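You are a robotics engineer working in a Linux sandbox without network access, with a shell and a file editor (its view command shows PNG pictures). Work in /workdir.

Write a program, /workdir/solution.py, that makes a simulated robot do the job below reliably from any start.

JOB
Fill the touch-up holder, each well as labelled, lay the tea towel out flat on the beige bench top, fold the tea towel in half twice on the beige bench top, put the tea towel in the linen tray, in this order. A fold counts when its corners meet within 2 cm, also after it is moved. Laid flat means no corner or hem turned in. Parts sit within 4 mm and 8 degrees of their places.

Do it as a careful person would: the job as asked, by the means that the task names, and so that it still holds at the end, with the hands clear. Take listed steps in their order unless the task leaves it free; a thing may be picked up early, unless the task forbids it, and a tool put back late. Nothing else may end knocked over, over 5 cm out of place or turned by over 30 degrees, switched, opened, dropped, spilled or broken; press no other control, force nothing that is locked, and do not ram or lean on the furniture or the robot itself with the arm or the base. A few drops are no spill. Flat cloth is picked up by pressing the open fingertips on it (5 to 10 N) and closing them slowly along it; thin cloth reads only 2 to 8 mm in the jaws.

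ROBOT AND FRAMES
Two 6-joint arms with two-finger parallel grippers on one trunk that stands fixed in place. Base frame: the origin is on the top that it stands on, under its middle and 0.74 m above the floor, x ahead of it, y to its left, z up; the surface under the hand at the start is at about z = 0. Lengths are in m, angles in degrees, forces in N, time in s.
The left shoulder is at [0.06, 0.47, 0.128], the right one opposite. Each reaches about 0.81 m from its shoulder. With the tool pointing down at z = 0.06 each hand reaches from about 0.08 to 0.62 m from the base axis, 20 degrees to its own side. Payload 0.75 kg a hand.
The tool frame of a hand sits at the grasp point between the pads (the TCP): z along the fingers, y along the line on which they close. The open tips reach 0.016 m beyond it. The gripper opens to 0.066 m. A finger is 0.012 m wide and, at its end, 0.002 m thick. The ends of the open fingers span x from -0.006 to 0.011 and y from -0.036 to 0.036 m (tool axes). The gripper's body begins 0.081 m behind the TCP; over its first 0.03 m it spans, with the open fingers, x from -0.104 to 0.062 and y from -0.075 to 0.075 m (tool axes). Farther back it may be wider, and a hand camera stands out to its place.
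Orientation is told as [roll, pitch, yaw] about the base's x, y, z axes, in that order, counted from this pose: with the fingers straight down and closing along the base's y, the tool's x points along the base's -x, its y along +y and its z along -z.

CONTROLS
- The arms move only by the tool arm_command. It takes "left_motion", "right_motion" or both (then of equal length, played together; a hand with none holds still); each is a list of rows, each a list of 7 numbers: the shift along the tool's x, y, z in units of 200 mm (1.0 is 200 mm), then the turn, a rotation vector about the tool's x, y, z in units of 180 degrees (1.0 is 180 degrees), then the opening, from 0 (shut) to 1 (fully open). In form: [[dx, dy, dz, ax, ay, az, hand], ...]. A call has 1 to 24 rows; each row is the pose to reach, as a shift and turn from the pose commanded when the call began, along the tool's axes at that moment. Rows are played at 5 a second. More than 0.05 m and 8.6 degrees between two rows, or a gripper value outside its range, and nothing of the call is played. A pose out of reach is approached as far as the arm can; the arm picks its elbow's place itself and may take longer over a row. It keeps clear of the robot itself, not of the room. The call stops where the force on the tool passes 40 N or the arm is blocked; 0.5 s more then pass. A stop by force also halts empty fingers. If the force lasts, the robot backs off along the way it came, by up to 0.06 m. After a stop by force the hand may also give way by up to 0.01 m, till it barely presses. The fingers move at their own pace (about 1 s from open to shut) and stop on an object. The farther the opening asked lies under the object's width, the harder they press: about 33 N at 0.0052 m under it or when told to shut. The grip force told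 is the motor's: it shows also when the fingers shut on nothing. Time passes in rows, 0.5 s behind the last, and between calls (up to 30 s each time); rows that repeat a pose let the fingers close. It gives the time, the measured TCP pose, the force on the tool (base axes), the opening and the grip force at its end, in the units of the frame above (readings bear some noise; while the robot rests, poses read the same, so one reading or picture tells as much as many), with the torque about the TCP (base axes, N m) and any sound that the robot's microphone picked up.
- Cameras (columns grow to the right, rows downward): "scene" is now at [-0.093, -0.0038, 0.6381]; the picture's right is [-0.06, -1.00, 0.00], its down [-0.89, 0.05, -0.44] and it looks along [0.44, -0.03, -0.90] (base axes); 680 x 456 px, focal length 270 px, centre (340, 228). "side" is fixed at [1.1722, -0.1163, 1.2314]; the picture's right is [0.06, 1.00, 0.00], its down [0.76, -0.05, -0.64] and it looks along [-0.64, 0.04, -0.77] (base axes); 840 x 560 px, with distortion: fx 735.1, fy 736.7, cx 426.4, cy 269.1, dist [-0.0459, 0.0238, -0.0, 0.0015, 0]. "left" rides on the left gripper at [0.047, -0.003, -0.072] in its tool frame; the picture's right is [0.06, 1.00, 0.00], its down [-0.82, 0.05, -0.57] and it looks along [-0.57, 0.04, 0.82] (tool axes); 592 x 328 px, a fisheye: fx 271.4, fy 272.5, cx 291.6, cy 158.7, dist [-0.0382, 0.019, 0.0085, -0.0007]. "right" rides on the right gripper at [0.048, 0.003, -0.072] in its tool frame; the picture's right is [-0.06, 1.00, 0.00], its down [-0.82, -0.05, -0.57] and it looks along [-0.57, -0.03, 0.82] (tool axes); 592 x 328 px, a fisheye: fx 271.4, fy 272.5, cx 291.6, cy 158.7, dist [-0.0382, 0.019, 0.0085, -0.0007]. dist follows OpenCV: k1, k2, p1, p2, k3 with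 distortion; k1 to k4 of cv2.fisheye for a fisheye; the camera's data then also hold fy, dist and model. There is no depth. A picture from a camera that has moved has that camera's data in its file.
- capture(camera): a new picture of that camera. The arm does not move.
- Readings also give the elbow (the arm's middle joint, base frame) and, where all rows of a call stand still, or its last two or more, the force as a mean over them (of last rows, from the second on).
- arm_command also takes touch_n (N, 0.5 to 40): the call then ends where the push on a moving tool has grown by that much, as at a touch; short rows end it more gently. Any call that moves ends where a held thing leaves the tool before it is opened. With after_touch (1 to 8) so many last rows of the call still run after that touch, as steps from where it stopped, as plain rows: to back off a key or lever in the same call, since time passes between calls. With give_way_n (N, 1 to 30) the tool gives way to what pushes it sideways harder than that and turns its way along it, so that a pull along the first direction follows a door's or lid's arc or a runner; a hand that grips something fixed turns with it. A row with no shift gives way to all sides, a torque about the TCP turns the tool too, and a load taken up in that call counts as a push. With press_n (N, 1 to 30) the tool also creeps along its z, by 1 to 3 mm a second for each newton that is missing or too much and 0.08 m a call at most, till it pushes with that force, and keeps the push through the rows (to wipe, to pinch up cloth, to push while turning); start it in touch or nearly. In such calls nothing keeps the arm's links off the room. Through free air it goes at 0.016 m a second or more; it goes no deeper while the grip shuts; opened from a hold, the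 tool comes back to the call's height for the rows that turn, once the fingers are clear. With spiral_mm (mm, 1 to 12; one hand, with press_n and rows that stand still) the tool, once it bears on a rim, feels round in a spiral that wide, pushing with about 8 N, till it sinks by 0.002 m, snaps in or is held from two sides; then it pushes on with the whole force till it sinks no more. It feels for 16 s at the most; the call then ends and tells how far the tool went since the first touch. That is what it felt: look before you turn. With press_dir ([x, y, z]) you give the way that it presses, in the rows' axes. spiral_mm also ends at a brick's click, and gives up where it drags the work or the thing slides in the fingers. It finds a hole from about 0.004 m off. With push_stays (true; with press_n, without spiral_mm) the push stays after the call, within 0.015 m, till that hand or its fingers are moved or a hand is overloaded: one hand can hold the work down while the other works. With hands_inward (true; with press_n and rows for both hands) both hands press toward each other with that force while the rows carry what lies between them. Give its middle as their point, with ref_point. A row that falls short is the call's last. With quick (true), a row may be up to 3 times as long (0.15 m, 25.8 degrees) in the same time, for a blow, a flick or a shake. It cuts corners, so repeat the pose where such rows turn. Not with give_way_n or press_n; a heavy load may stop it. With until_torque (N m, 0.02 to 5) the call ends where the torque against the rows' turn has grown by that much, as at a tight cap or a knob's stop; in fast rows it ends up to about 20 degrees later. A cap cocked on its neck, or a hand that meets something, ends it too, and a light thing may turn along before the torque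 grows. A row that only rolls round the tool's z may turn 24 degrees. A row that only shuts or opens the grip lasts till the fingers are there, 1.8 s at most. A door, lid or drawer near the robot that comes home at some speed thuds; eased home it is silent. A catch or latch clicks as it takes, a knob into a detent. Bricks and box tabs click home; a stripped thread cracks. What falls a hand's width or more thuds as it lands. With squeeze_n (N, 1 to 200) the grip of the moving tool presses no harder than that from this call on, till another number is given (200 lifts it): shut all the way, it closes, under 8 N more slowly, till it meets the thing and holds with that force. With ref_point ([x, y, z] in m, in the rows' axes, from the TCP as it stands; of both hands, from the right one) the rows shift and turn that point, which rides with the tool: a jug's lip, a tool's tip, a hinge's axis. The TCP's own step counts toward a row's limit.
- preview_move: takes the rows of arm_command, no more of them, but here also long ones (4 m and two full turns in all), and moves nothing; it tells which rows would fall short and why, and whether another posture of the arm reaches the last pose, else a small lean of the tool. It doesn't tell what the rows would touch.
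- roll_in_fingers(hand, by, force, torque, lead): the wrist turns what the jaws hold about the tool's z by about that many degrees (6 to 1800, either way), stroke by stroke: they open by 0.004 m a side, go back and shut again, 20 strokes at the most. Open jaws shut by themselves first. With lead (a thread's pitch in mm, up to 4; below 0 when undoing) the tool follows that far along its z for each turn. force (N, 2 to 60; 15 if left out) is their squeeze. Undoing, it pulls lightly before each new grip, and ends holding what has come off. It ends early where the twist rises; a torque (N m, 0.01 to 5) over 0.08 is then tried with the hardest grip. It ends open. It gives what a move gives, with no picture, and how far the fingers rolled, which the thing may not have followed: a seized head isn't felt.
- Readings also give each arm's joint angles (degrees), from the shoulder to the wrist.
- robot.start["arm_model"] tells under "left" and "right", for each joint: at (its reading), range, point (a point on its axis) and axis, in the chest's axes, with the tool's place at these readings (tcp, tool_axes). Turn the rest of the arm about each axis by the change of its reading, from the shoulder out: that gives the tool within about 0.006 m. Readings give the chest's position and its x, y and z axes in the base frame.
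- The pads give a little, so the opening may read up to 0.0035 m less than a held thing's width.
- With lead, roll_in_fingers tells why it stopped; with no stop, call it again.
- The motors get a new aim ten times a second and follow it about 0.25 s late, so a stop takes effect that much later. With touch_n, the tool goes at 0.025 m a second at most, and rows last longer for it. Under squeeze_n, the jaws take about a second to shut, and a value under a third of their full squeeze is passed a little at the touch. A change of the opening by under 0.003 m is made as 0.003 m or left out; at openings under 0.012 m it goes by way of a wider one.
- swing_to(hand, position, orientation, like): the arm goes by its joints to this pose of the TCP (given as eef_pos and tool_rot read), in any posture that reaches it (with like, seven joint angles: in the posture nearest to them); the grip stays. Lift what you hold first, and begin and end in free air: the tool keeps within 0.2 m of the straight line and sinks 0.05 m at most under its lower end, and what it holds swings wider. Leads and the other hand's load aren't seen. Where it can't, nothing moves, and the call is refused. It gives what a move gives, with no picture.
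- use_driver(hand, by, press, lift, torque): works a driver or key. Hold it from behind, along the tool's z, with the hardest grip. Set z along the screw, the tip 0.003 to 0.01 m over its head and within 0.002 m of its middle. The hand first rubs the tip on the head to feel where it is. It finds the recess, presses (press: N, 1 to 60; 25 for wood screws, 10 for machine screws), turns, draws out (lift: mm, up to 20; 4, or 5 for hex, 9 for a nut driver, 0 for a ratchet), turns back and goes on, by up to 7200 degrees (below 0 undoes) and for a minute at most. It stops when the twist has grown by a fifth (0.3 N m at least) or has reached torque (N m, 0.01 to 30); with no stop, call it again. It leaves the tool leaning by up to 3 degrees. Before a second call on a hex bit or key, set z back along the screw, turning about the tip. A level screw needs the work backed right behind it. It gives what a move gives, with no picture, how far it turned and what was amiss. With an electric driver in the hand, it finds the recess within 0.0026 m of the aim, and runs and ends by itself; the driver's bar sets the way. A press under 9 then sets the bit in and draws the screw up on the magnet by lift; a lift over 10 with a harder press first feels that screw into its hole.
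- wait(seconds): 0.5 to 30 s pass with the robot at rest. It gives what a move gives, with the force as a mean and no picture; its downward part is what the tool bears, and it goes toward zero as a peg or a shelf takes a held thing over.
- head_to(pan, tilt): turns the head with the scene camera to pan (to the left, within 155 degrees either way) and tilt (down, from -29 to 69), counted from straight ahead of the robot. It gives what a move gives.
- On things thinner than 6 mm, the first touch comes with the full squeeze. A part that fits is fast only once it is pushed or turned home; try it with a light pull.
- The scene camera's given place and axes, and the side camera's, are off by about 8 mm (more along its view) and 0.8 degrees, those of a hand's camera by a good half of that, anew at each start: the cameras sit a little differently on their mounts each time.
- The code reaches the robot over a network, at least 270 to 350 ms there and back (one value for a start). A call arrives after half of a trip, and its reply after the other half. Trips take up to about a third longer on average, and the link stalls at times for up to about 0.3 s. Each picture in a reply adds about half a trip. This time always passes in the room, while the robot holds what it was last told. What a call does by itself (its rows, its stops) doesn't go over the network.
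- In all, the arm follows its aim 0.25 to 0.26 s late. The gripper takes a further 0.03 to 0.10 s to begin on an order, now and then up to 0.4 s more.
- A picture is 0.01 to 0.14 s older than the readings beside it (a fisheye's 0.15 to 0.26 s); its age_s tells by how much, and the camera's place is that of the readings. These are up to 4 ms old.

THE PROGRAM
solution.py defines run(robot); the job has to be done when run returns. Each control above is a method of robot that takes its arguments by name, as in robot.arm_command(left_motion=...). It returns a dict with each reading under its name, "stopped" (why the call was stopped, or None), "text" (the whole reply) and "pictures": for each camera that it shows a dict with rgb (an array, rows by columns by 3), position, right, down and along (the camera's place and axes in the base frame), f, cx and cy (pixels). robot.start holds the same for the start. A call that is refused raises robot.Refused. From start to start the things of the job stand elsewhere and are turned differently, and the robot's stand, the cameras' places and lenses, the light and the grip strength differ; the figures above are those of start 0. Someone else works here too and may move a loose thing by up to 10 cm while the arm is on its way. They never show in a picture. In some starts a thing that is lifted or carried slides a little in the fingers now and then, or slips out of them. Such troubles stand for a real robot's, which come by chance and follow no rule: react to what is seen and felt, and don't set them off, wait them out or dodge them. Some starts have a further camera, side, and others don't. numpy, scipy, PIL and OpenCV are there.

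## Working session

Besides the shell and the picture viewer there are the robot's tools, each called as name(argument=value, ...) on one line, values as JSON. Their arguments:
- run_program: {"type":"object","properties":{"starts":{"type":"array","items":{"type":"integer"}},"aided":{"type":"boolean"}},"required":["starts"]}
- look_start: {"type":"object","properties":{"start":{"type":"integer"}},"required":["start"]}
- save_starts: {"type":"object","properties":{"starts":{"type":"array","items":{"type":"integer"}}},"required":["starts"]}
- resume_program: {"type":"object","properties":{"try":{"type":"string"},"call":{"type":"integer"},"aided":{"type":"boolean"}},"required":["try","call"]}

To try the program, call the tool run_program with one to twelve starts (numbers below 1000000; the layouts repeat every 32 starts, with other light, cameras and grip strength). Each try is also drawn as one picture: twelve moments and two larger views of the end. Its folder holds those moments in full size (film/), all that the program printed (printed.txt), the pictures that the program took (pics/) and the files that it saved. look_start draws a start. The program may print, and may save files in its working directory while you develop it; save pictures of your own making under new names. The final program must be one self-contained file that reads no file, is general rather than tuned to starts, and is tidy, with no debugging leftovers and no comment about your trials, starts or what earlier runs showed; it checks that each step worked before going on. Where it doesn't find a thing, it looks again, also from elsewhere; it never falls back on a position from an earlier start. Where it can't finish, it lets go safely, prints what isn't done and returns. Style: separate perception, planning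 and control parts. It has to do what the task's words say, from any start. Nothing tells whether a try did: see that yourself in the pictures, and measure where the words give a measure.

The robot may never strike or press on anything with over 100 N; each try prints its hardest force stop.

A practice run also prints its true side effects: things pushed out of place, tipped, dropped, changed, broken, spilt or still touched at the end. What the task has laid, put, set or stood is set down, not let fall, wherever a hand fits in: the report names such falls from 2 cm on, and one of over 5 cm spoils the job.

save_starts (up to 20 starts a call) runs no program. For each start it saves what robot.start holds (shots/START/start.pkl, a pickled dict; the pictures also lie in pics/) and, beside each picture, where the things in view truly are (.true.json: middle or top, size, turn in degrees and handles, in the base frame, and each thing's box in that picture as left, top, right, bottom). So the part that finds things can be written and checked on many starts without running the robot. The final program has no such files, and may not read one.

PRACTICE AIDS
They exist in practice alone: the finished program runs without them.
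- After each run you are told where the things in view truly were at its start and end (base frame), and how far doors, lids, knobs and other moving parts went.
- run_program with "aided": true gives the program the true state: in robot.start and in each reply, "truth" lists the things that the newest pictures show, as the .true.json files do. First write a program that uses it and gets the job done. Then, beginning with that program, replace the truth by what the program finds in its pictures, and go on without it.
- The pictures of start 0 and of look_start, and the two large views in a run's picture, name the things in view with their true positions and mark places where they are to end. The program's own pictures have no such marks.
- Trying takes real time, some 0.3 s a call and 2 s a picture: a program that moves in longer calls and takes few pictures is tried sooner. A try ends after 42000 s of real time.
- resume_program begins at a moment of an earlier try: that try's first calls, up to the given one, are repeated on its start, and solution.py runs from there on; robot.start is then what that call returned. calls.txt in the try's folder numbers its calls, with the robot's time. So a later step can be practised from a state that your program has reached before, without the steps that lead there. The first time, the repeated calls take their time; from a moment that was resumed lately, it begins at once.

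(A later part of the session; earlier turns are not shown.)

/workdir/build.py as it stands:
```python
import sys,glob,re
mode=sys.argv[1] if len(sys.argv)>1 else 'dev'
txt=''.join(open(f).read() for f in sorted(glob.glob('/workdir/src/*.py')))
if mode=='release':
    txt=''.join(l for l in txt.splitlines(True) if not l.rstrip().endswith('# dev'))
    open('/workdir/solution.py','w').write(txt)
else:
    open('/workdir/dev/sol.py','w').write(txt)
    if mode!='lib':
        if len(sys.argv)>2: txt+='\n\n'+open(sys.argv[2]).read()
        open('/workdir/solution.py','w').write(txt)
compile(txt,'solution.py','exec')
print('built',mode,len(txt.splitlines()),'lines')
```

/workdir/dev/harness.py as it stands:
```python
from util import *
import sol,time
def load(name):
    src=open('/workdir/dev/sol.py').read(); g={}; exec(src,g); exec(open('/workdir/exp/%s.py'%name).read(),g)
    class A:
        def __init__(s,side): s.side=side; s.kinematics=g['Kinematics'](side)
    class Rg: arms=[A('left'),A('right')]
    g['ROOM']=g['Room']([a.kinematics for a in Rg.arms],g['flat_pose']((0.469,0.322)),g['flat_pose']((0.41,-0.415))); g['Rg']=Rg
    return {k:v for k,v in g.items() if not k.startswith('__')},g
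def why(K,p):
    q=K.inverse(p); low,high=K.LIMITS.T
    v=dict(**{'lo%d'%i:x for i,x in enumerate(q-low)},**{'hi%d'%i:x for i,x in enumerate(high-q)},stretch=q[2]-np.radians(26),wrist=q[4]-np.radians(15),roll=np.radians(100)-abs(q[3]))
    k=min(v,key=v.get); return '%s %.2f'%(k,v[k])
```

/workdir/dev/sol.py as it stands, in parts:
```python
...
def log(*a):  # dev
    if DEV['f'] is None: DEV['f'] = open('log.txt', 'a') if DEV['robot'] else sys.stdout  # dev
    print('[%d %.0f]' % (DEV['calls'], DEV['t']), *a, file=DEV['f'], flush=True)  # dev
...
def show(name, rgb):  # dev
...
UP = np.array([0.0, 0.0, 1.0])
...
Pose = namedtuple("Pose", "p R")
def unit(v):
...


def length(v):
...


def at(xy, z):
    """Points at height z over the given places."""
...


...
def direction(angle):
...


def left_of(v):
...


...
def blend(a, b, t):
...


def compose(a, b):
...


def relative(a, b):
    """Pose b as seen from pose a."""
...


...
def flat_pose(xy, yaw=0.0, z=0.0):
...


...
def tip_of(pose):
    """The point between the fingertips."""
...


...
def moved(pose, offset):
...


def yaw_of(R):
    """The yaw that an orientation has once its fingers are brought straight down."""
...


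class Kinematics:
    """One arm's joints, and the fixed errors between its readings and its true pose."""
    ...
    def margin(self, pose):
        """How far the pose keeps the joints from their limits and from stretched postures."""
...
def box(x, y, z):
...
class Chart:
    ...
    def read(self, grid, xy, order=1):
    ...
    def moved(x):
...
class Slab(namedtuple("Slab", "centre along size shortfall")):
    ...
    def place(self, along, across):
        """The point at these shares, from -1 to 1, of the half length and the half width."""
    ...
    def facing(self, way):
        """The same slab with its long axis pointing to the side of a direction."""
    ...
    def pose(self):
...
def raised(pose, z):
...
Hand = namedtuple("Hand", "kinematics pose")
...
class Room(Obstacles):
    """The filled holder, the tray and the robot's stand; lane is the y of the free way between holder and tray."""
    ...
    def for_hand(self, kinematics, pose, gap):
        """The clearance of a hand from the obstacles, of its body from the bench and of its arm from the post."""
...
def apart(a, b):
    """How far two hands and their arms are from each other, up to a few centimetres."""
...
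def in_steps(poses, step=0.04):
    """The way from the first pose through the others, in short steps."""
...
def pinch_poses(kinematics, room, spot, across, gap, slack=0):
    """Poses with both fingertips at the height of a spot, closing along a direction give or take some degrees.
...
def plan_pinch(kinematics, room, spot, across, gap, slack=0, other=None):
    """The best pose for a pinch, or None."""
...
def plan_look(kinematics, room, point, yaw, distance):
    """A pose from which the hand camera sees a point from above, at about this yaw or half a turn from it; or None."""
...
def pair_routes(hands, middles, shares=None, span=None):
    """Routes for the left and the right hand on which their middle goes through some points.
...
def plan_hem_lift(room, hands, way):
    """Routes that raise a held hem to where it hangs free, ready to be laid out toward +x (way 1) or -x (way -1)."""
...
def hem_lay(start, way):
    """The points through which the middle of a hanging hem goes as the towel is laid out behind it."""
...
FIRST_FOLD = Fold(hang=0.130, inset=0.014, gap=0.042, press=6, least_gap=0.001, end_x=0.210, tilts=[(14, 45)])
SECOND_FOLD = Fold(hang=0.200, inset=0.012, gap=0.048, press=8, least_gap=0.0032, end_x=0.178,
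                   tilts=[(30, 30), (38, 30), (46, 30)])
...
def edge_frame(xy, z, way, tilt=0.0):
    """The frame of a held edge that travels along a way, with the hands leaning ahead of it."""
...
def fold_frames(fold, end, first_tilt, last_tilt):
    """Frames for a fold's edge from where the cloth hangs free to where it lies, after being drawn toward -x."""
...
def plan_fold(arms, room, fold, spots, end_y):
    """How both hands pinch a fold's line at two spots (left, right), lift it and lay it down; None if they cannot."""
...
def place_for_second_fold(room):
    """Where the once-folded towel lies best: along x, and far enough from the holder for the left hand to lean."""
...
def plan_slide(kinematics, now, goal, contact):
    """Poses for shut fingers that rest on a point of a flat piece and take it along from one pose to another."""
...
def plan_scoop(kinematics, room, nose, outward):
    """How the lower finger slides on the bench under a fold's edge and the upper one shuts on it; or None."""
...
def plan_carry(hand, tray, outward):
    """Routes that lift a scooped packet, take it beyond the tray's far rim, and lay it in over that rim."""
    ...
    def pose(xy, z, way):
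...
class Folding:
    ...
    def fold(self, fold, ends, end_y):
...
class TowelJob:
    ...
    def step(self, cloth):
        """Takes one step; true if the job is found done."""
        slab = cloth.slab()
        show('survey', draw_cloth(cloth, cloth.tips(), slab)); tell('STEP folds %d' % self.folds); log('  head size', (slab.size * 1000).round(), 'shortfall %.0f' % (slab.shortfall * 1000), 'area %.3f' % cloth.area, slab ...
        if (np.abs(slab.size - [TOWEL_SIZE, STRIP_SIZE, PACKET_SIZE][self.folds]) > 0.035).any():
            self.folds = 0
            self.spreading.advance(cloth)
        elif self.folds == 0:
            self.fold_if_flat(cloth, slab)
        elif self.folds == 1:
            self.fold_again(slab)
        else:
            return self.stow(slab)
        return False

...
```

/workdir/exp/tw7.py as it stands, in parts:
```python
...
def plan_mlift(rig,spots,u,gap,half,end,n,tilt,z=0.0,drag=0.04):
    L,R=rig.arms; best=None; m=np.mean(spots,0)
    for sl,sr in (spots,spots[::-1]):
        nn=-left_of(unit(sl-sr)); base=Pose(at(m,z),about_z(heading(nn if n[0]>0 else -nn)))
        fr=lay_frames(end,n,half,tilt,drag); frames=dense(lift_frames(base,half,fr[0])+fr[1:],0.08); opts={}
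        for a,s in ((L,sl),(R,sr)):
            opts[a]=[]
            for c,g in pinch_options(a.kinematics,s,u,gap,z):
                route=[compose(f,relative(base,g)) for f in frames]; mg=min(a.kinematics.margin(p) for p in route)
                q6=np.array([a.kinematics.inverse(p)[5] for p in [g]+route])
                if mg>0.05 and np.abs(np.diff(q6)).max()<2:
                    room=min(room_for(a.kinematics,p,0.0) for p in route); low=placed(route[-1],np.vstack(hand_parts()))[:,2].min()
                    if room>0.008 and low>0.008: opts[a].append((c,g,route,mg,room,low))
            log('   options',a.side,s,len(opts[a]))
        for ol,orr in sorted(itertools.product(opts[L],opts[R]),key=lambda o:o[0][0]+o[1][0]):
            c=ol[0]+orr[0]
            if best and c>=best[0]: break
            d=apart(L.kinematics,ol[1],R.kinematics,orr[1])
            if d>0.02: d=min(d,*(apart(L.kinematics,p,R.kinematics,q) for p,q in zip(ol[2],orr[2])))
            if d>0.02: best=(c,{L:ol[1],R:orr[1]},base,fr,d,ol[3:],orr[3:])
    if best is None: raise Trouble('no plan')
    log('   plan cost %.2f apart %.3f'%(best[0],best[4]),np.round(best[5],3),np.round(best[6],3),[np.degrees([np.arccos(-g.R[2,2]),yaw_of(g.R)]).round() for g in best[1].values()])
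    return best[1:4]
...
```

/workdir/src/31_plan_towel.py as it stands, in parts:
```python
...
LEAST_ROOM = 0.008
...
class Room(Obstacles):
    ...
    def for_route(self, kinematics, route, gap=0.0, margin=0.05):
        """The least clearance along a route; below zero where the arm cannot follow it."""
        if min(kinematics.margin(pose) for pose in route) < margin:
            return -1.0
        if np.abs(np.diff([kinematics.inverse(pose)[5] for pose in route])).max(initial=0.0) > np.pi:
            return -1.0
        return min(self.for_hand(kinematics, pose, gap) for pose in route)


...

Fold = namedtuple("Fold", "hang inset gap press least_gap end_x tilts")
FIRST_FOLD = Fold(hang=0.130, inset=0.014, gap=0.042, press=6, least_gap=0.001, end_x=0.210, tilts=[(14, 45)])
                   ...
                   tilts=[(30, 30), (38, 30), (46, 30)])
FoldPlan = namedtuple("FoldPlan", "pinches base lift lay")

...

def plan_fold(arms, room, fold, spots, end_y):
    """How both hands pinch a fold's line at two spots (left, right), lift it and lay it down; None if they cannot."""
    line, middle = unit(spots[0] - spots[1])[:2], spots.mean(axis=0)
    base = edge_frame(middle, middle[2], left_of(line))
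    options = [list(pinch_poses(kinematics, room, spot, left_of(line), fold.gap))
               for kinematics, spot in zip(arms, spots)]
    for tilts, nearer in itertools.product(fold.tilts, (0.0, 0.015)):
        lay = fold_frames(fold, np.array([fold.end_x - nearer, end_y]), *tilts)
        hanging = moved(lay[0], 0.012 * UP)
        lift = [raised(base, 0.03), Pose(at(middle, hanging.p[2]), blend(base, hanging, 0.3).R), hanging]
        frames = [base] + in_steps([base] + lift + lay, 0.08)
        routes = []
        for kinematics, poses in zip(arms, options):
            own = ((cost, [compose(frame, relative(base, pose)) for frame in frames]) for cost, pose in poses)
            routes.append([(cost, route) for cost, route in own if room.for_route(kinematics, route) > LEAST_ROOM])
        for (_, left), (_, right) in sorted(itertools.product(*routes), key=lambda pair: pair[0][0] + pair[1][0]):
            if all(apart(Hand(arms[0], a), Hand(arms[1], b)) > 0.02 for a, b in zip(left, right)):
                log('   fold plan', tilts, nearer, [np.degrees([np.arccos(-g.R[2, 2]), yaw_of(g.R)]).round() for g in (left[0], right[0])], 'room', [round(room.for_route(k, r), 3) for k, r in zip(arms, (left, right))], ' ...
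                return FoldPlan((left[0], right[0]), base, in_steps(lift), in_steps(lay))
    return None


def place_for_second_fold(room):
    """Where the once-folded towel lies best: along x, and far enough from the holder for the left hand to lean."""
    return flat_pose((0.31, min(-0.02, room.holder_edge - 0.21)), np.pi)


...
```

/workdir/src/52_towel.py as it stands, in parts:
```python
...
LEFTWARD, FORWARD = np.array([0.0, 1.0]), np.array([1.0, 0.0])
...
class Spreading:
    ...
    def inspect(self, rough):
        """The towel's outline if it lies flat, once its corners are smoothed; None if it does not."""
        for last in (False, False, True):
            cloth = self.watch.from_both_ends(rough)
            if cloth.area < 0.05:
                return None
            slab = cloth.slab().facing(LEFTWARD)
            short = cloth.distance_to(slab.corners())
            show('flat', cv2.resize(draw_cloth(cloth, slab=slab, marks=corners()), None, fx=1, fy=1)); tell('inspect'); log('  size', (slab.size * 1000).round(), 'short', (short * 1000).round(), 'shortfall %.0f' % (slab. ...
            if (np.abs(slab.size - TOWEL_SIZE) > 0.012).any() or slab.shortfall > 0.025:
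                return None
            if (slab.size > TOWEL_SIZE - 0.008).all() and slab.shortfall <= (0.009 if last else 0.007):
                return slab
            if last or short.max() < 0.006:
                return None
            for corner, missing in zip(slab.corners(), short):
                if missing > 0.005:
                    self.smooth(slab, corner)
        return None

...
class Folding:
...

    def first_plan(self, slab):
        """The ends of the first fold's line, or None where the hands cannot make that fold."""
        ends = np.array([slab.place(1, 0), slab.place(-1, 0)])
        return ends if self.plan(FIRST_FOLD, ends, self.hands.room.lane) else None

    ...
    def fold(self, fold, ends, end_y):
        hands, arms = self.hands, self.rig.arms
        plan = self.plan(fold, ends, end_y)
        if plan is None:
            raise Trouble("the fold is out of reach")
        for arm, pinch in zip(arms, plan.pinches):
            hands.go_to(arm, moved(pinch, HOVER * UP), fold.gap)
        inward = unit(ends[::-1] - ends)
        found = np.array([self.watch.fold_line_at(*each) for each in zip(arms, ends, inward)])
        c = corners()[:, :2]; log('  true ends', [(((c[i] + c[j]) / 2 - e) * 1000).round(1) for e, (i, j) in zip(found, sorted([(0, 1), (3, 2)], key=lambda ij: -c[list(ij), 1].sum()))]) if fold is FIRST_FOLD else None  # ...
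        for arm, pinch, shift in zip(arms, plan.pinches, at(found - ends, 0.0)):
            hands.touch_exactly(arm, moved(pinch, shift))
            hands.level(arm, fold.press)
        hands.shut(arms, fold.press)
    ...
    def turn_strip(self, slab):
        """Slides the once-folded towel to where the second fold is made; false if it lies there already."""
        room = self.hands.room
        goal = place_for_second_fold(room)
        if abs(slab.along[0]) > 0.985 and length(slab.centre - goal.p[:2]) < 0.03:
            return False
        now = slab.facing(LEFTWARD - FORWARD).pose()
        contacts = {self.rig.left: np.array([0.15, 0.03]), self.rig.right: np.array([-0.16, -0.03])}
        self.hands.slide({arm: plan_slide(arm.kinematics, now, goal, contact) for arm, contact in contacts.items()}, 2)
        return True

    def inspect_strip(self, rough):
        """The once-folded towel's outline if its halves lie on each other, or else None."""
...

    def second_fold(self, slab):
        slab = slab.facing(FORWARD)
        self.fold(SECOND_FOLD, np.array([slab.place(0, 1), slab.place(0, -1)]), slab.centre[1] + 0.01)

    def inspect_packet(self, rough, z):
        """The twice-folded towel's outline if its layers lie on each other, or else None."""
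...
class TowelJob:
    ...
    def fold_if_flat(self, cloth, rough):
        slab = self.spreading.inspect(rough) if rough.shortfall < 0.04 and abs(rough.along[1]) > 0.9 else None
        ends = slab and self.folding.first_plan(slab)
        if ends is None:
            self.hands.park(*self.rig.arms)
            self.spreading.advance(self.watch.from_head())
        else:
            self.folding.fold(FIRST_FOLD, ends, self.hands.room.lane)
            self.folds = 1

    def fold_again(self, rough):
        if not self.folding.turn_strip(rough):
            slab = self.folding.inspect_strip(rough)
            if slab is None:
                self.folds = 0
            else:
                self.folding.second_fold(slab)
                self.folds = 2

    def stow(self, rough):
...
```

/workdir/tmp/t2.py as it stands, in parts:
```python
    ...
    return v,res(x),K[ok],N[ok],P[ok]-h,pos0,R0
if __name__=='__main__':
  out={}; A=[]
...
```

```bash
cd /workdir && cat > dev/t41.py <<'E'
from harness import *
import itertools
KL,KR=Kinematics('left'),Kinematics('right'); Ks=[KL,KR]
sol.log=lambda *a: None
def rep(name,room,K,route,gap=0.0):
    m=min(route,key=K.margin); return '%s[m %s room %.3f]'%(name,why(K,m),min(room.for_hand(K,p,gap) for p in route))
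for cx,cy in itertools.product((0.26,0.21),(-0.02,-0.07,-0.12)):
    room=Room(Ks,flat_pose((cx+0.215,cy+0.34)),flat_pose((cx+0.15,cy-0.395))); lane=room.lane
    print('== cx',cx,'cy',cy,'lane %.3f'%lane)
    t0=time.time()
    # fold 1
    for x,dy,ang in ((0.30,0,0),(0.32,0.02,4),(0.32,-0.02,-4),(0.34,0.03,0)):
        u=direction(np.pi/2+np.radians(ang)); c=np.array([x,lane+dy]); spots=at(np.array([c+0.2035*u,c-0.2035*u]),0.001)
        p=plan_fold(Ks,room,FIRST_FOLD,spots,lane); print(' f1',x,dy,ang,None if p is None else [np.degrees([np.arccos(-g.R[2,2]),yaw_of(g.R)]).round() for g in p.pinches],'%.1fs'%(time.time()-t0)); t0=time.time()
    goal=place_for_second_fold(room); print(' goal2',goal.p)
    now=flat_pose((0.281,lane),np.pi/2)
    R=[plan_slide(K,now,goal,np.array(c)) for K,c in zip(Ks,((0.15,0.03),(-0.16,-0.03)))]
    print(' ',rep('slideL',room,KL,R[0]),rep('slideR',room,KR,R[1]),'apart %.3f'%min(apart(Hand(KL,a),Hand(KR,b)) for a,b in zip(*R)),'lean',[np.degrees(np.arccos(-r[-1].R[2,2])).round() for r in R])
    for dx,dy,ang in ((0,0,0),(0.02,0.02,6),(-0.02,-0.02,-6),(0.02,-0.02,-6),(-0.02,0.02,6)):
        c=goal.p[:2]+[dx,dy]; u=direction(np.pi/2+np.radians(ang)); spots=at(np.array([c+0.059*u,c-0.059*u]),0.001)
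        p=plan_fold(Ks,room,SECOND_FOLD,spots,c[1]+0.01); print(' f2',dx,dy,ang,None if p is None else [np.degrees([np.arccos(-g.R[2,2]),yaw_of(g.R)]).round() for g in p.pinches],'%.1fs'%(time.time()-t0)); t0=time.time()
    for nose in ((0.178,goal.p[1]+0.01),(0.27,lane-0.06)):
        sc=plan_scoop(KR,room,np.array(nose),np.array([-1.0,0]))
        if sc is None: print(' scoop',nose,None); continue
        lift,beyond,lay=plan_carry(Hand(KR,sc.shut),room.tray,np.array([-1.0,0]))
        print(' scoop',nose,rep('lift',room,KR,lift),rep('beyond',room,KR,in_steps([lift[-1],beyond])),rep('lay',room,KR,lay))
    s=plan_slide(KR,flat_pose((0.284,goal.p[1]+0.01)),flat_pose((0.376,lane-0.06)),np.zeros(2)); print(' ',rep('shove',room,KR,s))
    def lk(K,p,yaw,d):
        g=plan_look(K,room,np.array(p),yaw,d); return None if g is None else np.degrees([np.arccos(-g.R[2,2]),yaw_of(g.R)]).round().tolist()
    print('  looks endL',lk(KL,(0.31,lane+0.17,0),-np.pi/2,0.25),'endR',lk(KR,(0.31,lane-0.17,0),np.pi/2,0.25),'strip',lk(KR,at(goal.p,0),np.pi/2,0.28),'packet',lk(KR,(0.284,goal.p[1],0),np.pi/2,0.22),'tray',lk(KR,room.tray.p+0.03*UP,np.pi/2,0.36),'intray',lk(KR,room.tray.p,np.pi/2,0.22))
    for way,x in ((1,0.42),(-1,0.19)):
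        hands=[]
        for K,s in ((KL,1),(KR,-1)):
            inward=unit(np.array([-way,-s],float)); g=plan_pinch(K,room,at(np.array([x+way*0.025,lane+s*0.2175])+0.035*inward,0),inward,0.05,30)
            if g is None: print('  no corner pinch',way,s); break
            hands.append(Hand(K,moved(g,0.03*UP)))
        else:
            R=plan_hem_lift(room,hands,way); h2=[Hand(h.kinematics,r[-1]) for h,r in zip(hands,R)]; st=np.mean([tip_of(h.pose) for h in h2],0); R2=pair_routes(h2,hem_lay(st,way))
            print('  hem',way,st,[np.degrees([np.arccos(-h.pose.R[2,2]),yaw_of(h.pose.R)]).round().tolist() for h in hands],rep('L',room,KL,R[0]+R2[0]),rep('R',room,KR,R[1]+R2[1]))
E
python3 dev/t41.py
```

```text
== cx 0.26 cy -0.02 lane -0.038
 f1 0.3 0 0 [array([  0., -90.]), array([ 0., 90.])] 0.9s
 f1 0.32 0.02 4 [array([  0., -86.]), array([ 0., 94.])] 0.9s
 f1 0.32 -0.02 -4 [array([  0., -94.]), array([ 0., 86.])] 0.9s
 f1 0.34 0.03 0 [array([  0., -90.]), array([ 0., 90.])] 0.8s
 goal2 [ 0.31 -0.02  0.  ]
  slideL[m hi1 0.48 room 0.029] slideR[m stretch 0.15 room 0.064] apart 0.060 lean [np.float64(0.0), np.float64(14.0)]
 f2 0 0 0 [array([ 30., -90.]), array([30., 90.])] 0.6s
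 f2 0.02 0.02 6 [array([ 30., -84.]), array([30., 96.])] 0.6s
 f2 -0.02 -0.02 -6 [array([ 30., -96.]), array([30., 84.])] 2.0s
 f2 0.02 -0.02 -6 [array([ 30., -96.]), array([30., 84.])] 1.9s
 f2 -0.02 0.02 6 [array([ 30., -84.]), array([30., 96.])] 0.6s
 scoop (0.178, np.float64(-0.01)) None
 scoop (0.27, np.float64(-0.09825)) lift[m stretch 0.39 room 0.038] beyond[m stretch 0.31 room 0.244] lay[m wrist 0.18 room 0.030]
  shove[m hi1 0.54 room 0.081]
  looks endL [0.0, -90.0] endR [0.0, 90.0] strip [0.0, 90.0] packet [0.0, 90.0] tray [0.0, 90.0] intray [0.0, 90.0]
  hem 1 [ 0.125  -0.0383  0.33  ] [[0.0, -45.0], [0.0, 45.0]] L[m hi4 0.23 room 0.034] R[m hi4 0.24 room 0.053]
  hem -1 [ 0.49   -0.0383  0.33  ] [[0.0, -135.0], [0.0, 135.0]] L[m stretch 0.14 room 0.096] R[m hi4 0.17 room 0.056]
== cx 0.26 cy -0.07 lane -0.088
 f1 0.3 0 0 [array([  0., -90.]), array([ 0., 90.])] 0.9s
 f1 0.32 0.02 4 [array([  0., -86.]), array([ 0., 94.])] 1.0s
 f1 0.32 -0.02 -4 [array([  0., -94.]), array([ 0., 86.])] 1.1s
 f1 0.34 0.03 0 [array([  0., -90.]), array([ 0., 90.])] 0.7s
 goal2 [ 0.31 -0.03  0.  ]
  slideL[m hi1 0.45 room 0.034] slideR[m stretch 0.20 room 0.066] apart 0.060 lean [np.float64(0.0), np.float64(12.0)]
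 f2 0 0 0 [array([ 30., -90.]), array([30., 90.])] 1.6s
 f2 0.02 0.02 6 [array([ 30., -84.]), array([30., 96.])] 0.7s
 f2 -0.02 -0.02 -6 None 2.8s
 f2 0.02 -0.02 -6 None 2.6s
 f2 -0.02 0.02 6 [array([ 30., -84.]), array([30., 96.])] 0.7s
 scoop (0.178, np.float64(-0.01999999999999997)) None
 scoop (0.27, np.float64(-0.14825)) lift[m wrist 0.61 room 0.038] beyond[m stretch 0.35 room 0.244] lay[m wrist 0.15 room 0.030]
  shove[m hi1 0.58 room 0.081]
  looks endL [0.0, -90.0] endR [0.0, 90.0] strip [0.0, 90.0] packet [0.0, 90.0] tray [0.0, 90.0] intray [0.0, 90.0]
  hem 1 [ 0.125  -0.0883  0.33  ] [[0.0, -45.0], [0.0, 45.0]] L[m hi4 0.18 room 0.034] R[m hi4 0.22 room 0.053]
  hem -1 [ 0.49   -0.0883  0.33  ] [[0.0, -135.0], [0.0, 135.0]] L[m stretch 0.14 room 0.066] R[m stretch 0.14 room 0.056]
== cx 0.26 cy -0.12 lane -0.138
 f1 0.3 0 0 None 1.1s
 f1 0.32 0.02 4 None 1.1s
 f1 0.32 -0.02 -4 None 1.1s
 f1 0.34 0.03 0 None 0.8s
 goal2 [ 0.31 -0.08  0.  ]
  slideL[m stretch 0.18 room 0.041] slideR[m stretch 0.16 room 0.064] apart 0.056 lean [np.float64(2.0), np.float64(2.0)]
 f2 0 0 0 [array([ 35., -90.]), array([20., 90.])] 2.5s
 f2 0.02 0.02 6 None 3.0s
 f2 -0.02 -0.02 -6 None 2.7s
 f2 0.02 -0.02 -6 None 2.4s
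 f2 -0.02 0.02 6 None 3.1s
 scoop (0.178, np.float64(-0.06999999999999997)) None
 scoop (0.27, np.float64(-0.19824999999999998)) lift[m roll 0.56 room 0.038] beyond[m stretch 0.33 room 0.244] lay[m wrist 0.16 room 0.030]
  shove[m hi1 0.71 room 0.081]
  looks endL [0.0, -90.0] endR [0.0, 90.0] strip [0.0, 90.0] packet [0.0, 90.0] tray [0.0, 90.0] intray [0.0, 90.0]
  hem 1 [ 0.145  -0.1382  0.33  ] [[0.0, -45.0], [0.0, 45.0]] L[m hi4 0.14 room 0.028] R[m hi4 0.18 room 0.053]
  hem -1 [ 0.49   -0.1382  0.33  ] [[0.0, -135.0], [0.0, 135.0]] L[m stretch 0.14 room 0.054] R[m stretch 0.14 room 0.041]
== cx 0.21 cy -0.02 lane -0.038
 f1 0.3 0 0 [array([  0., -90.]), array([ 0., 90.])] 1.0s
 f1 0.32 0.02 4 [array([  0., -86.]), array([ 0., 94.])] 0.8s
 f1 0.32 -0.02 -4 [array([  0., -94.]), array([ 0., 86.])] 0.8s
 f1 0.34 0.03 0 None 0.9s
 goal2 [ 0.31 -0.02  0.  ]
  slideL[m hi1 0.48 room 0.029] slideR[m stretch 0.15 room 0.064] apart 0.060 lean [np.float64(0.0), np.float64(14.0)]
 f2 0 0 0 [array([ 30., -90.]), array([30., 90.])] 0.7s
 f2 0.02 0.02 6 [array([ 30., -84.]), array([30., 96.])] 0.7s
 f2 -0.02 -0.02 -6 [array([ 30., -96.]), array([30., 84.])] 2.4s
 f2 0.02 -0.02 -6 [array([ 30., -96.]), array([30., 84.])] 2.2s
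 f2 -0.02 0.02 6 [array([ 30., -84.]), array([30., 96.])] 0.8s
 scoop (0.178, np.float64(-0.01)) None
 scoop (0.27, np.float64(-0.09825)) lift[m stretch 0.39 room 0.038] beyond[m stretch 0.53 room 0.244] lay[m wrist 0.24 room 0.008]
  shove[m hi1 0.54 room 0.081]
  looks endL [0.0, -90.0] endR [0.0, 90.0] strip [0.0, 90.0] packet [0.0, 90.0] tray [0.0, 90.0] intray [0.0, 90.0]
  hem 1 [ 0.125  -0.0383  0.33  ] [[0.0, -45.0], [0.0, 45.0]] L[m hi4 0.23 room 0.035] R[m hi4 0.24 room 0.053]
  hem -1 [ 0.49   -0.0383  0.33  ] [[0.0, -135.0], [0.0, 135.0]] L[m stretch 0.14 room 0.078] R[m hi4 0.17 room 0.053]
== cx 0.21 cy -0.07 lane -0.088
 f1 0.3 0 0 [array([  0., -90.]), array([ 0., 90.])] 0.9s
 f1 0.32 0.02 4 [array([  0., -86.]), array([ 0., 94.])] 0.7s
 f1 0.32 -0.02 -4 [array([  0., -94.]), array([ 0., 86.])] 0.8s
 f1 0.34 0.03 0 None 0.7s
 goal2 [ 0.31 -0.03  0.  ]
  slideL[m hi1 0.45 room 0.034] slideR[m stretch 0.20 room 0.066] apart 0.060 lean [np.float64(0.0), np.float64(12.0)]
 f2 0 0 0 [array([ 30., -90.]), array([30., 90.])] 1.7s
 f2 0.02 0.02 6 [array([ 30., -84.]), array([30., 96.])] 0.8s
 f2 -0.02 -0.02 -6 None 3.1s
 f2 0.02 -0.02 -6 None 2.8s
 f2 -0.02 0.02 6 [array([ 30., -84.]), array([30., 96.])] 0.8s
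 scoop (0.178, np.float64(-0.01999999999999997)) None
 scoop (0.27, np.float64(-0.14825)) lift[m wrist 0.61 room 0.038] beyond[m stretch 0.69 room 0.244] lay[m wrist 0.21 room 0.008]
  shove[m hi1 0.58 room 0.081]
  looks endL [0.0, -90.0] endR [0.0, 90.0] strip [0.0, 90.0] packet [0.0, 90.0] tray [0.0, 90.0] intray [0.0, 90.0]
  hem 1 [ 0.125  -0.0883  0.33  ] [[0.0, -45.0], [0.0, 45.0]] L[m hi4 0.18 room 0.035] R[m hi4 0.22 room 0.053]
  hem -1 [ 0.49   -0.0883  0.33  ] [[0.0, -135.0], [0.0, 135.0]] L[m stretch 0.14 room 0.066] R[m stretch 0.14 room 0.053]
== cx 0.21 cy -0.12 lane -0.138
 f1 0.3 0 0 None 1.1s
 f1 0.32 0.02 4 None 0.8s
 f1 0.32 -0.02 -4 None 0.9s
 f1 0.34 0.03 0 None 0.6s
 goal2 [ 0.31 -0.08  0.  ]
  slideL[m stretch 0.18 room 0.041] slideR[m stretch 0.16 room 0.064] apart 0.056 lean [np.float64(2.0), np.float64(2.0)]
 f2 0 0 0 [array([ 35., -90.]), array([20., 90.])] 2.8s
 f2 0.02 0.02 6 None 3.3s
 f2 -0.02 -0.02 -6 None 3.0s
 f2 0.02 -0.02 -6 None 2.9s
 f2 -0.02 0.02 6 None 3.6s
 scoop (0.178, np.float64(-0.06999999999999997)) None
 scoop (0.27, np.float64(-0.19824999999999998)) lift[m roll 0.56 room 0.038] beyond[m stretch 0.68 room 0.244] lay[m wrist 0.23 room 0.008]
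  shove[m hi1 0.71 room 0.081]
  looks endL [0.0, -90.0] endR [0.0, 90.0] strip [0.0, 90.0] packet [0.0, 90.0] tray [0.0, 90.0] intray [0.0, 90.0]
  hem 1 [ 0.145  -0.1382  0.33  ] [[0.0, -45.0], [0.0, 45.0]] L[m hi4 0.14 room 0.028] R[m hi4 0.18 room 0.053]
  hem -1 [ 0.49   -0.1382  0.33  ] [[0.0, -135.0], [0.0, 135.0]] L[m stretch 0.14 room 0.054] R[m stretch 0.14 room 0.041]
```

```bash
cd /workdir && cat > dev/t42.py <<'E'
from harness import *
KL,KR=Kinematics('left'),Kinematics('right'); Ks=[KL,KR]
sol.log=lambda *a: None
def diag(room,fold,spots,end_y,tilts,nearer=0,n=4):
    line,middle=unit(spots[0]-spots[1])[:2],spots.mean(0); base=edge_frame(middle,middle[2],left_of(line))
    lay=fold_frames(fold,np.array([fold.end_x-nearer,end_y]),*tilts); hanging=moved(lay[0],0.012*UP)
    lift=[raised(base,0.03),Pose(at(middle,hanging.p[2]),blend(base,hanging,0.3).R),hanging]; frames=[base]+lift+lay
    for K,spot,nm in zip(Ks,spots,'LR'):
        for c,pose in list(pinch_poses(K,room,spot,left_of(line),fold.gap))[:n]:
            route=[compose(f,relative(base,pose)) for f in frames]
            print('  ',nm,np.degrees([np.arccos(-pose.R[2,2]),yaw_of(pose.R)]).round(),'fy %.2f'%pose.R[1,2],[why(K,p)+'/%.3f'%room.for_hand(K,p,0.0) for p in route if K.margin(p)<0.06 or room.for_hand(K,p,0.0)<0.01],[i for i,p in enumerate(route) if K.margin(p)<0.06 or room.for_hand(K,p,0.0)<0.01])
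if __name__=='__main__':
    cx,cy=0.26,-0.12
    room=Room(Ks,flat_pose((cx+0.215,cy+0.34)),flat_pose((cx+0.15,cy-0.395))); lane=room.lane
    u=direction(np.pi/2); c=np.array([0.31,lane]); diag(room,FIRST_FOLD,at(np.array([c+0.2035*u,c-0.2035*u]),0.001),lane,(14,45),n=8)
    for y in (-0.08,-0.06,-0.04,-0.02):
        print('f2',y); c=np.array([0.31,y]); diag(room,SECOND_FOLD,at(np.array([c+0.059*u,c-0.059*u]),0.001),y+0.01,(38,30),n=4)
E
python3 dev/t42.py
```

```text
   L [  0. -90.] fy 0.00 ['wrist 0.79/0.009', 'hi1 0.76/-0.014', 'hi1 0.75/-0.020'] [7, 8, 9]
   L [  5. -90.] fy 0.09 ['hi1 0.76/0.008', 'hi1 0.72/-0.020', 'hi1 0.70/-0.032'] [7, 8, 9]
   L [  5. -90.] fy -0.09 ['wrist 0.71/0.003', 'wrist 0.72/0.000'] [8, 9]
   L [ 0. 90.] fy 0.00 ['hi5 0.48/-0.008', 'hi5 0.51/-0.013'] [8, 9]
   L [ 10. -90.] fy 0.17 ['stretch -0.26/0.098', 'stretch -0.09/0.093', 'hi1 0.70/0.010', 'hi1 0.66/-0.018', 'hi1 0.65/-0.029'] [3, 4, 7, 8, 9]
   L [ 10. -90.] fy -0.17 [] []
   L [ 5. 90.] fy -0.09 ['hi5 0.58/0.008'] [9]
   L [ 5. 90.] fy 0.09 ['hi5 0.34/0.008', 'hi5 0.43/-0.019', 'hi5 0.46/-0.030'] [7, 8, 9]
   R [ 0. 90.] fy 0.00 ['hi2 0.27/-0.002', 'hi2 0.23/-0.012', 'hi2 0.22/-0.017'] [7, 8, 9]
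   R [  0. -90.] fy 0.00 ['hi2 0.25/-0.004', 'hi2 0.20/-0.023', 'hi2 0.20/-0.033'] [7, 8, 9]
   R [ 5. 90.] fy -0.09 ['hi2 0.33/0.007', 'hi2 0.29/-0.005', 'hi2 0.28/-0.013'] [7, 8, 9]
   R [ 5. 90.] fy 0.09 ['hi2 0.22/-0.007', 'hi2 0.17/-0.021', 'hi2 0.16/-0.024'] [7, 8, 9]
   R [  5. -90.] fy 0.09 ['hi2 0.19/-0.011', 'hi2 0.14/-0.028', 'hi2 0.14/-0.031'] [7, 8, 9]
   R [  5. -90.] fy -0.09 ['hi2 0.30/-0.000', 'hi2 0.27/-0.020', 'hi2 0.26/-0.026'] [7, 8, 9]
   R [10. 90.] fy -0.17 ['hi2 0.35/-0.001', 'hi2 0.35/-0.008'] [8, 9]
   R [10. 90.] fy 0.17 ['hi2 0.16/-0.010', 'hi2 0.11/-0.030', 'hi2 0.10/-0.033'] [7, 8, 9]
f2 -0.08
   L [  0. -90.] fy 0.00 ['stretch -0.26/0.152', 'stretch -0.26/0.191', 'stretch -0.26/0.181', 'hi1 0.62/-0.011', 'hi1 0.61/-0.023'] [2, 3, 4, 8, 9]
   L [  5. -90.] fy 0.09 ['stretch -0.26/0.147', 'stretch -0.26/0.198', 'stretch -0.26/0.188', 'stretch -0.26/0.169', 'hi1 0.56/-0.012', 'hi1 0.55/-0.023'] [2, 3, 4, 5, 8, 9]
   L [  5. -90.] fy -0.09 ['stretch -0.26/0.158', 'stretch -0.26/0.184', 'stretch -0.26/0.174', 'hi1 0.68/-0.010', 'hi1 0.67/-0.022'] [2, 3, 4, 8, 9]
   L [ 0. 90.] fy 0.00 ['stretch -0.26/0.155', 'stretch -0.26/0.184', 'stretch -0.26/0.173', 'hi5 0.06/0.018', 'hi5 0.14/-0.010', 'hi5 0.17/-0.022'] [2, 3, 4, 7, 8, 9]
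   R [ 0. 90.] fy 0.00 [] []
   R [ 5. 90.] fy -0.09 [] []
   R [ 5. 90.] fy 0.09 [] []
   R [  0. -90.] fy 0.00 [] []
f2 -0.06
   L [  0. -90.] fy 0.00 ['stretch -0.22/0.159', 'stretch -0.26/0.183', 'stretch -0.26/0.172', 'hi1 0.68/-0.010', 'hi1 0.67/-0.022'] [2, 3, 4, 8, 9]
   L [  5. -90.] fy 0.09 ['stretch -0.26/0.153', 'stretch -0.26/0.189', 'stretch -0.26/0.178', 'hi1 0.62/-0.010', 'hi1 0.62/-0.022'] [2, 3, 4, 8, 9]
   L [  5. -90.] fy -0.09 ['stretch 0.02/0.176', 'wrist 0.72/-0.012', 'wrist 0.72/-0.024'] [3, 8, 9]
   L [ 0. 90.] fy 0.00 ['stretch 0.03/0.161', 'stretch -0.26/0.179', 'stretch -0.06/0.168', 'hi5 0.17/-0.011', 'hi5 0.20/-0.023'] [2, 3, 4, 8, 9]
   R [ 0. 90.] fy 0.00 [] []
   R [ 5. 90.] fy -0.09 ['wrist 0.78/0.006'] [9]
   R [ 5. 90.] fy 0.09 [] []
   R [  0. -90.] fy 0.00 [] []
f2 -0.04
   L [  0. -90.] fy 0.00 ['stretch 0.04/0.174', 'hi1 0.74/-0.011', 'hi1 0.73/-0.023'] [3, 8, 9]
   L [  5. -90.] fy 0.09 ['stretch -0.11/0.159', 'stretch -0.26/0.178', 'stretch -0.26/0.168', 'hi1 0.68/-0.010', 'hi1 0.67/-0.022'] [2, 3, 4, 8, 9]
   L [  5. -90.] fy -0.09 ['wrist 0.68/-0.011', 'wrist 0.68/-0.023'] [8, 9]
   L [ 0. 90.] fy 0.00 ['hi5 0.19/-0.010', 'hi5 0.23/-0.022'] [8, 9]
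   R [ 0. 90.] fy 0.00 ['wrist 0.71/0.006'] [9]
   R [ 5. 90.] fy -0.09 ['wrist 0.81/-0.001', 'wrist 0.81/-0.010'] [8, 9]
   R [ 5. 90.] fy 0.09 [] []
   R [  0. -90.] fy 0.00 [] []
f2 -0.02
   L [  0. -90.] fy 0.00 ['wrist 0.77/-0.010', 'wrist 0.77/-0.022'] [8, 9]
   L [  5. -90.] fy 0.09 ['hi1 0.74/-0.009', 'hi1 0.73/-0.021'] [8, 9]
   L [  5. -90.] fy -0.09 ['wrist 0.65/-0.002', 'wrist 0.65/-0.010'] [8, 9]
   L [ 0. 90.] fy 0.00 ['hi5 0.22/-0.008', 'hi5 0.25/-0.019'] [8, 9]
   R [ 0. 90.] fy 0.00 ['wrist 0.73/-0.002', 'wrist 0.73/-0.011'] [8, 9]
   R [ 5. 90.] fy -0.09 ['hi1 0.79/-0.008', 'hi1 0.78/-0.020'] [8, 9]
   R [ 5. 90.] fy 0.09 ['wrist 0.62/0.007'] [9]
   R [  0. -90.] fy 0.00 ['lo5 0.24/0.003', 'lo5 0.28/-0.004'] [8, 9]
```

```bash
cd /workdir && python3 - <<'E'
p='/workdir/src/31_plan_towel.py'; s=open(p).read()
a=s.index('Fold = namedtuple'); b=s.index('FoldPlan = ')
s=s[:a]+'''Fold = namedtuple("Fold", "hang inset gap press least_gap tilts")
FIRST_FOLD = Fold(hang=0.130, inset=0.014, gap=0.042, press=6, least_gap=0.001, tilts=[(14, 45), (24, 45)])
SECOND_FOLD = Fold(hang=0.200, inset=0.012, gap=0.048, press=8, least_gap=0.0032, tilts=[(30, 30), (38, 30), (46, 30)])
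'''+s[b:]
a=s.index('def plan_fold('); b=s.index('def place_for_second_fold')
s=s[:a]+'''def fold_ends(room, fold):
    """Places where a fold's edge may be laid down: in the lane if it is long, or else between the two arms."""
    if fold is FIRST_FOLD:
        return box((0.21, 0.24, 0.27), (room.lane, room.lane + 0.015))
    return box((0.178, 0.163), min(-0.01, room.holder_edge - 0.135) + np.array([0.0, 0.015]))


def plan_fold(arms, room, fold, ends):
    """How both hands pinch a fold's line near its ends (left, right), lift it and lay it down; None if they cannot."""
    line, middle = unit(ends[0] - ends[1]), ends.mean(axis=0)
    base = edge_frame(middle, 0.001, left_of(line))
    options = [list(pinch_poses(kinematics, room, at(end - side * fold.inset * line, 0.001), left_of(line), fold.gap))
               for kinematics, end, side in zip(arms, ends, (1, -1))]
    for tilts, end in itertools.product(fold.tilts, fold_ends(room, fold)):
        lay = fold_frames(fold, end, *tilts)
        hanging = moved(lay[0], 0.012 * UP)
        free = Pose(np.array([middle[0], (middle[1] + end[1]) / 2, hanging.p[2]]), blend(base, hanging, 0.3).R)
        lift = [raised(base, 0.03), free, hanging]
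        frames = [base] + in_steps([base] + lift + lay, 0.08)
        routes = []
        for kinematics, poses in zip(arms, options):
            own = ((cost, [compose(frame, relative(base, pose)) for frame in frames]) for cost, pose in poses)
            routes.append([(cost, route) for cost, route in own if room.for_route(kinematics, route) > LEAST_ROOM])
        for (_, left), (_, right) in sorted(itertools.product(*routes), key=lambda pair: pair[0][0] + pair[1][0]):
            if all(apart(Hand(arms[0], a), Hand(arms[1], b)) > 0.02 for a, b in zip(left, right)):
                log('   fold plan', tilts, end, [np.degrees([np.arccos(-g.R[2, 2]), yaw_of(g.R)]).round() for g in (left[0], right[0])], 'room', [round(room.for_route(k, r), 3) for k, r in zip(arms, (left, right))], 'margin', [round(min(map(k.margin, r)), 2) for k, r in zip(arms, (left, right))])  # dev
                return FoldPlan(ends, (left[0], right[0]), base, in_steps(lift), in_steps(lay))
    return None


'''+s[b:]
s=s.replace('"FoldPlan", "pinches base lift lay"','"FoldPlan", "ends pinches base lift lay"')
s=s.replace('''        if min(kinematics.margin(pose) for pose in route) < margin:
            return -1.0''','''        if any(kinematics.margin(pose) < margin for pose in route):
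            return -1.0''')
open(p,'w').write(s)

p='/workdir/src/52_towel.py'; s=open(p).read()
a=s.index('    def first_plan('); b=s.index('        for arm, pinch in zip(arms, plan.pinches):')
s=s[:a]+'''    def plan(self, fold, *ends):
        return plan_fold([arm.kinematics for arm in self.rig.arms], self.hands.room, fold, np.array(ends))

    def fold(self, fold, plan):
        hands, arms, ends = self.hands, self.rig.arms, plan.ends
'''+s[b:]
s=s.replace('''    def second_fold(self, slab):
        slab = slab.facing(FORWARD)
        self.fold(SECOND_FOLD, np.array([slab.place(0, 1), slab.place(0, -1)]), slab.centre[1] + 0.01)

''','')
s=s.replace('''        ends = slab and self.folding.first_plan(slab)
        if ends is None:''','''        plan = slab and self.folding.plan(FIRST_FOLD, slab.place(1, 0), slab.place(-1, 0))
        if plan is None:''').replace('self.folding.fold(FIRST_FOLD, ends, self.hands.room.lane)','self.folding.fold(FIRST_FOLD, plan)')
s=s.replace('''        if not self.folding.turn_strip(rough):
            slab = self.folding.inspect_strip(rough)
            if slab is None:
                self.folds = 0
            else:
                self.folding.second_fold(slab)
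                self.folds = 2
''','''        if abs(rough.along[0]) < 0.97:
            return self.folding.turn_strip(rough)
        slab = self.folding.inspect_strip(rough)
        plan = slab and self.folding.plan(SECOND_FOLD, slab.place(0, 1), slab.place(0, -1))
        if slab is None:
            self.folds = 0
        elif plan is None:
            self.folding.turn_strip(slab)
        else:
            self.folding.fold(SECOND_FOLD, plan)
            self.folds = 2
''')
s=s.replace('''        """Slides the once-folded towel to where the second fold is made; false if it lies there already."""
        room = self.hands.room
        goal = place_for_second_fold(room)
        if abs(slab.along[0]) > 0.985 and length(slab.centre - goal.p[:2]) < 0.03:
            return False
        now = slab.facing(LEFTWARD - FORWARD).pose()
''','''        """Slides the once-folded towel to where the second fold is made."""
        now, goal = slab.facing(LEFTWARD - FORWARD).pose(), place_for_second_fold(self.hands.room)
''').replace('''contacts.items()}, 2)
        return True
''','''contacts.items()}, 2)
''').replace('''        slab = cloth.slab()
        show('strip\'''','''        slab = cloth.slab().facing(FORWARD)
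        show('strip\'''')
open(p,'w').write(s)
E
python3 build.py lib; cat > dev/t43.py <<'E'
from harness import *
KL,KR=Kinematics('left'),Kinematics('right'); Ks=[KL,KR]
for cx,cy in itertools.product((0.26,0.21),(-0.02,-0.07,-0.12)):
    room=Room(Ks,flat_pose((cx+0.215,cy+0.34)),flat_pose((cx+0.15,cy-0.395))); lane=room.lane
    print('== cx',cx,'cy',cy,'lane %.3f'%lane); t0=time.time()
    for x,dy,ang in ((0.30,0,0),(0.32,0.02,4),(0.32,-0.02,-4),(0.33,0.03,0)):
        u=direction(np.pi/2+np.radians(ang)); c=np.array([x,lane+dy])
        p=plan_fold(Ks,room,FIRST_FOLD,np.array([c+0.2175*u,c-0.2175*u]))
        if p is None: print(' f1 NONE',x,dy,ang,'%.1fs'%(time.time()-t0))
        t0=time.time()
    goal=place_for_second_fold(room)
    for dx,dy,ang in ((0,0,0),(0.02,0.02,6),(-0.02,-0.02,-6),(0.02,-0.02,-6),(-0.02,0.02,6)):
        c=goal.p[:2]+[dx,dy]; u=direction(np.pi/2+np.radians(ang))
        p=plan_fold(Ks,room,SECOND_FOLD,np.array([c+0.071*u,c-0.071*u]))
        if p is None: print(' f2 NONE',dx,dy,ang,'%.1fs'%(time.time()-t0))
        t0=time.time()
E
python3 dev/t43.py | sed 's/array//g; s/np.float64//g'
```

```text
built lib 2879 lines
== cx 0.26 cy -0.02 lane -0.038Traceback (most recent call last):
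  File "/workdir/dev/t43.py", line 8, in <module>
    p=plan_fold(Ks,room,FIRST_FOLD,np.array([c+0.2175*u,c-0.2175*u]))
  File "/workdir/dev/sol.py", line 1504, in plan_fold
    for tilts, end in itertools.product(fold.tilts, fold_ends(room, fold)):
                                                    ~~~~~~~~~^^^^^^^^^^^^
  File "/workdir/dev/sol.py", line 1494, in fold_ends
    return box((0.21, 0.24, 0.27), (room.lane, room.lane + 0.015))
TypeError: box() missing 1 required positional argument: 'z'
```

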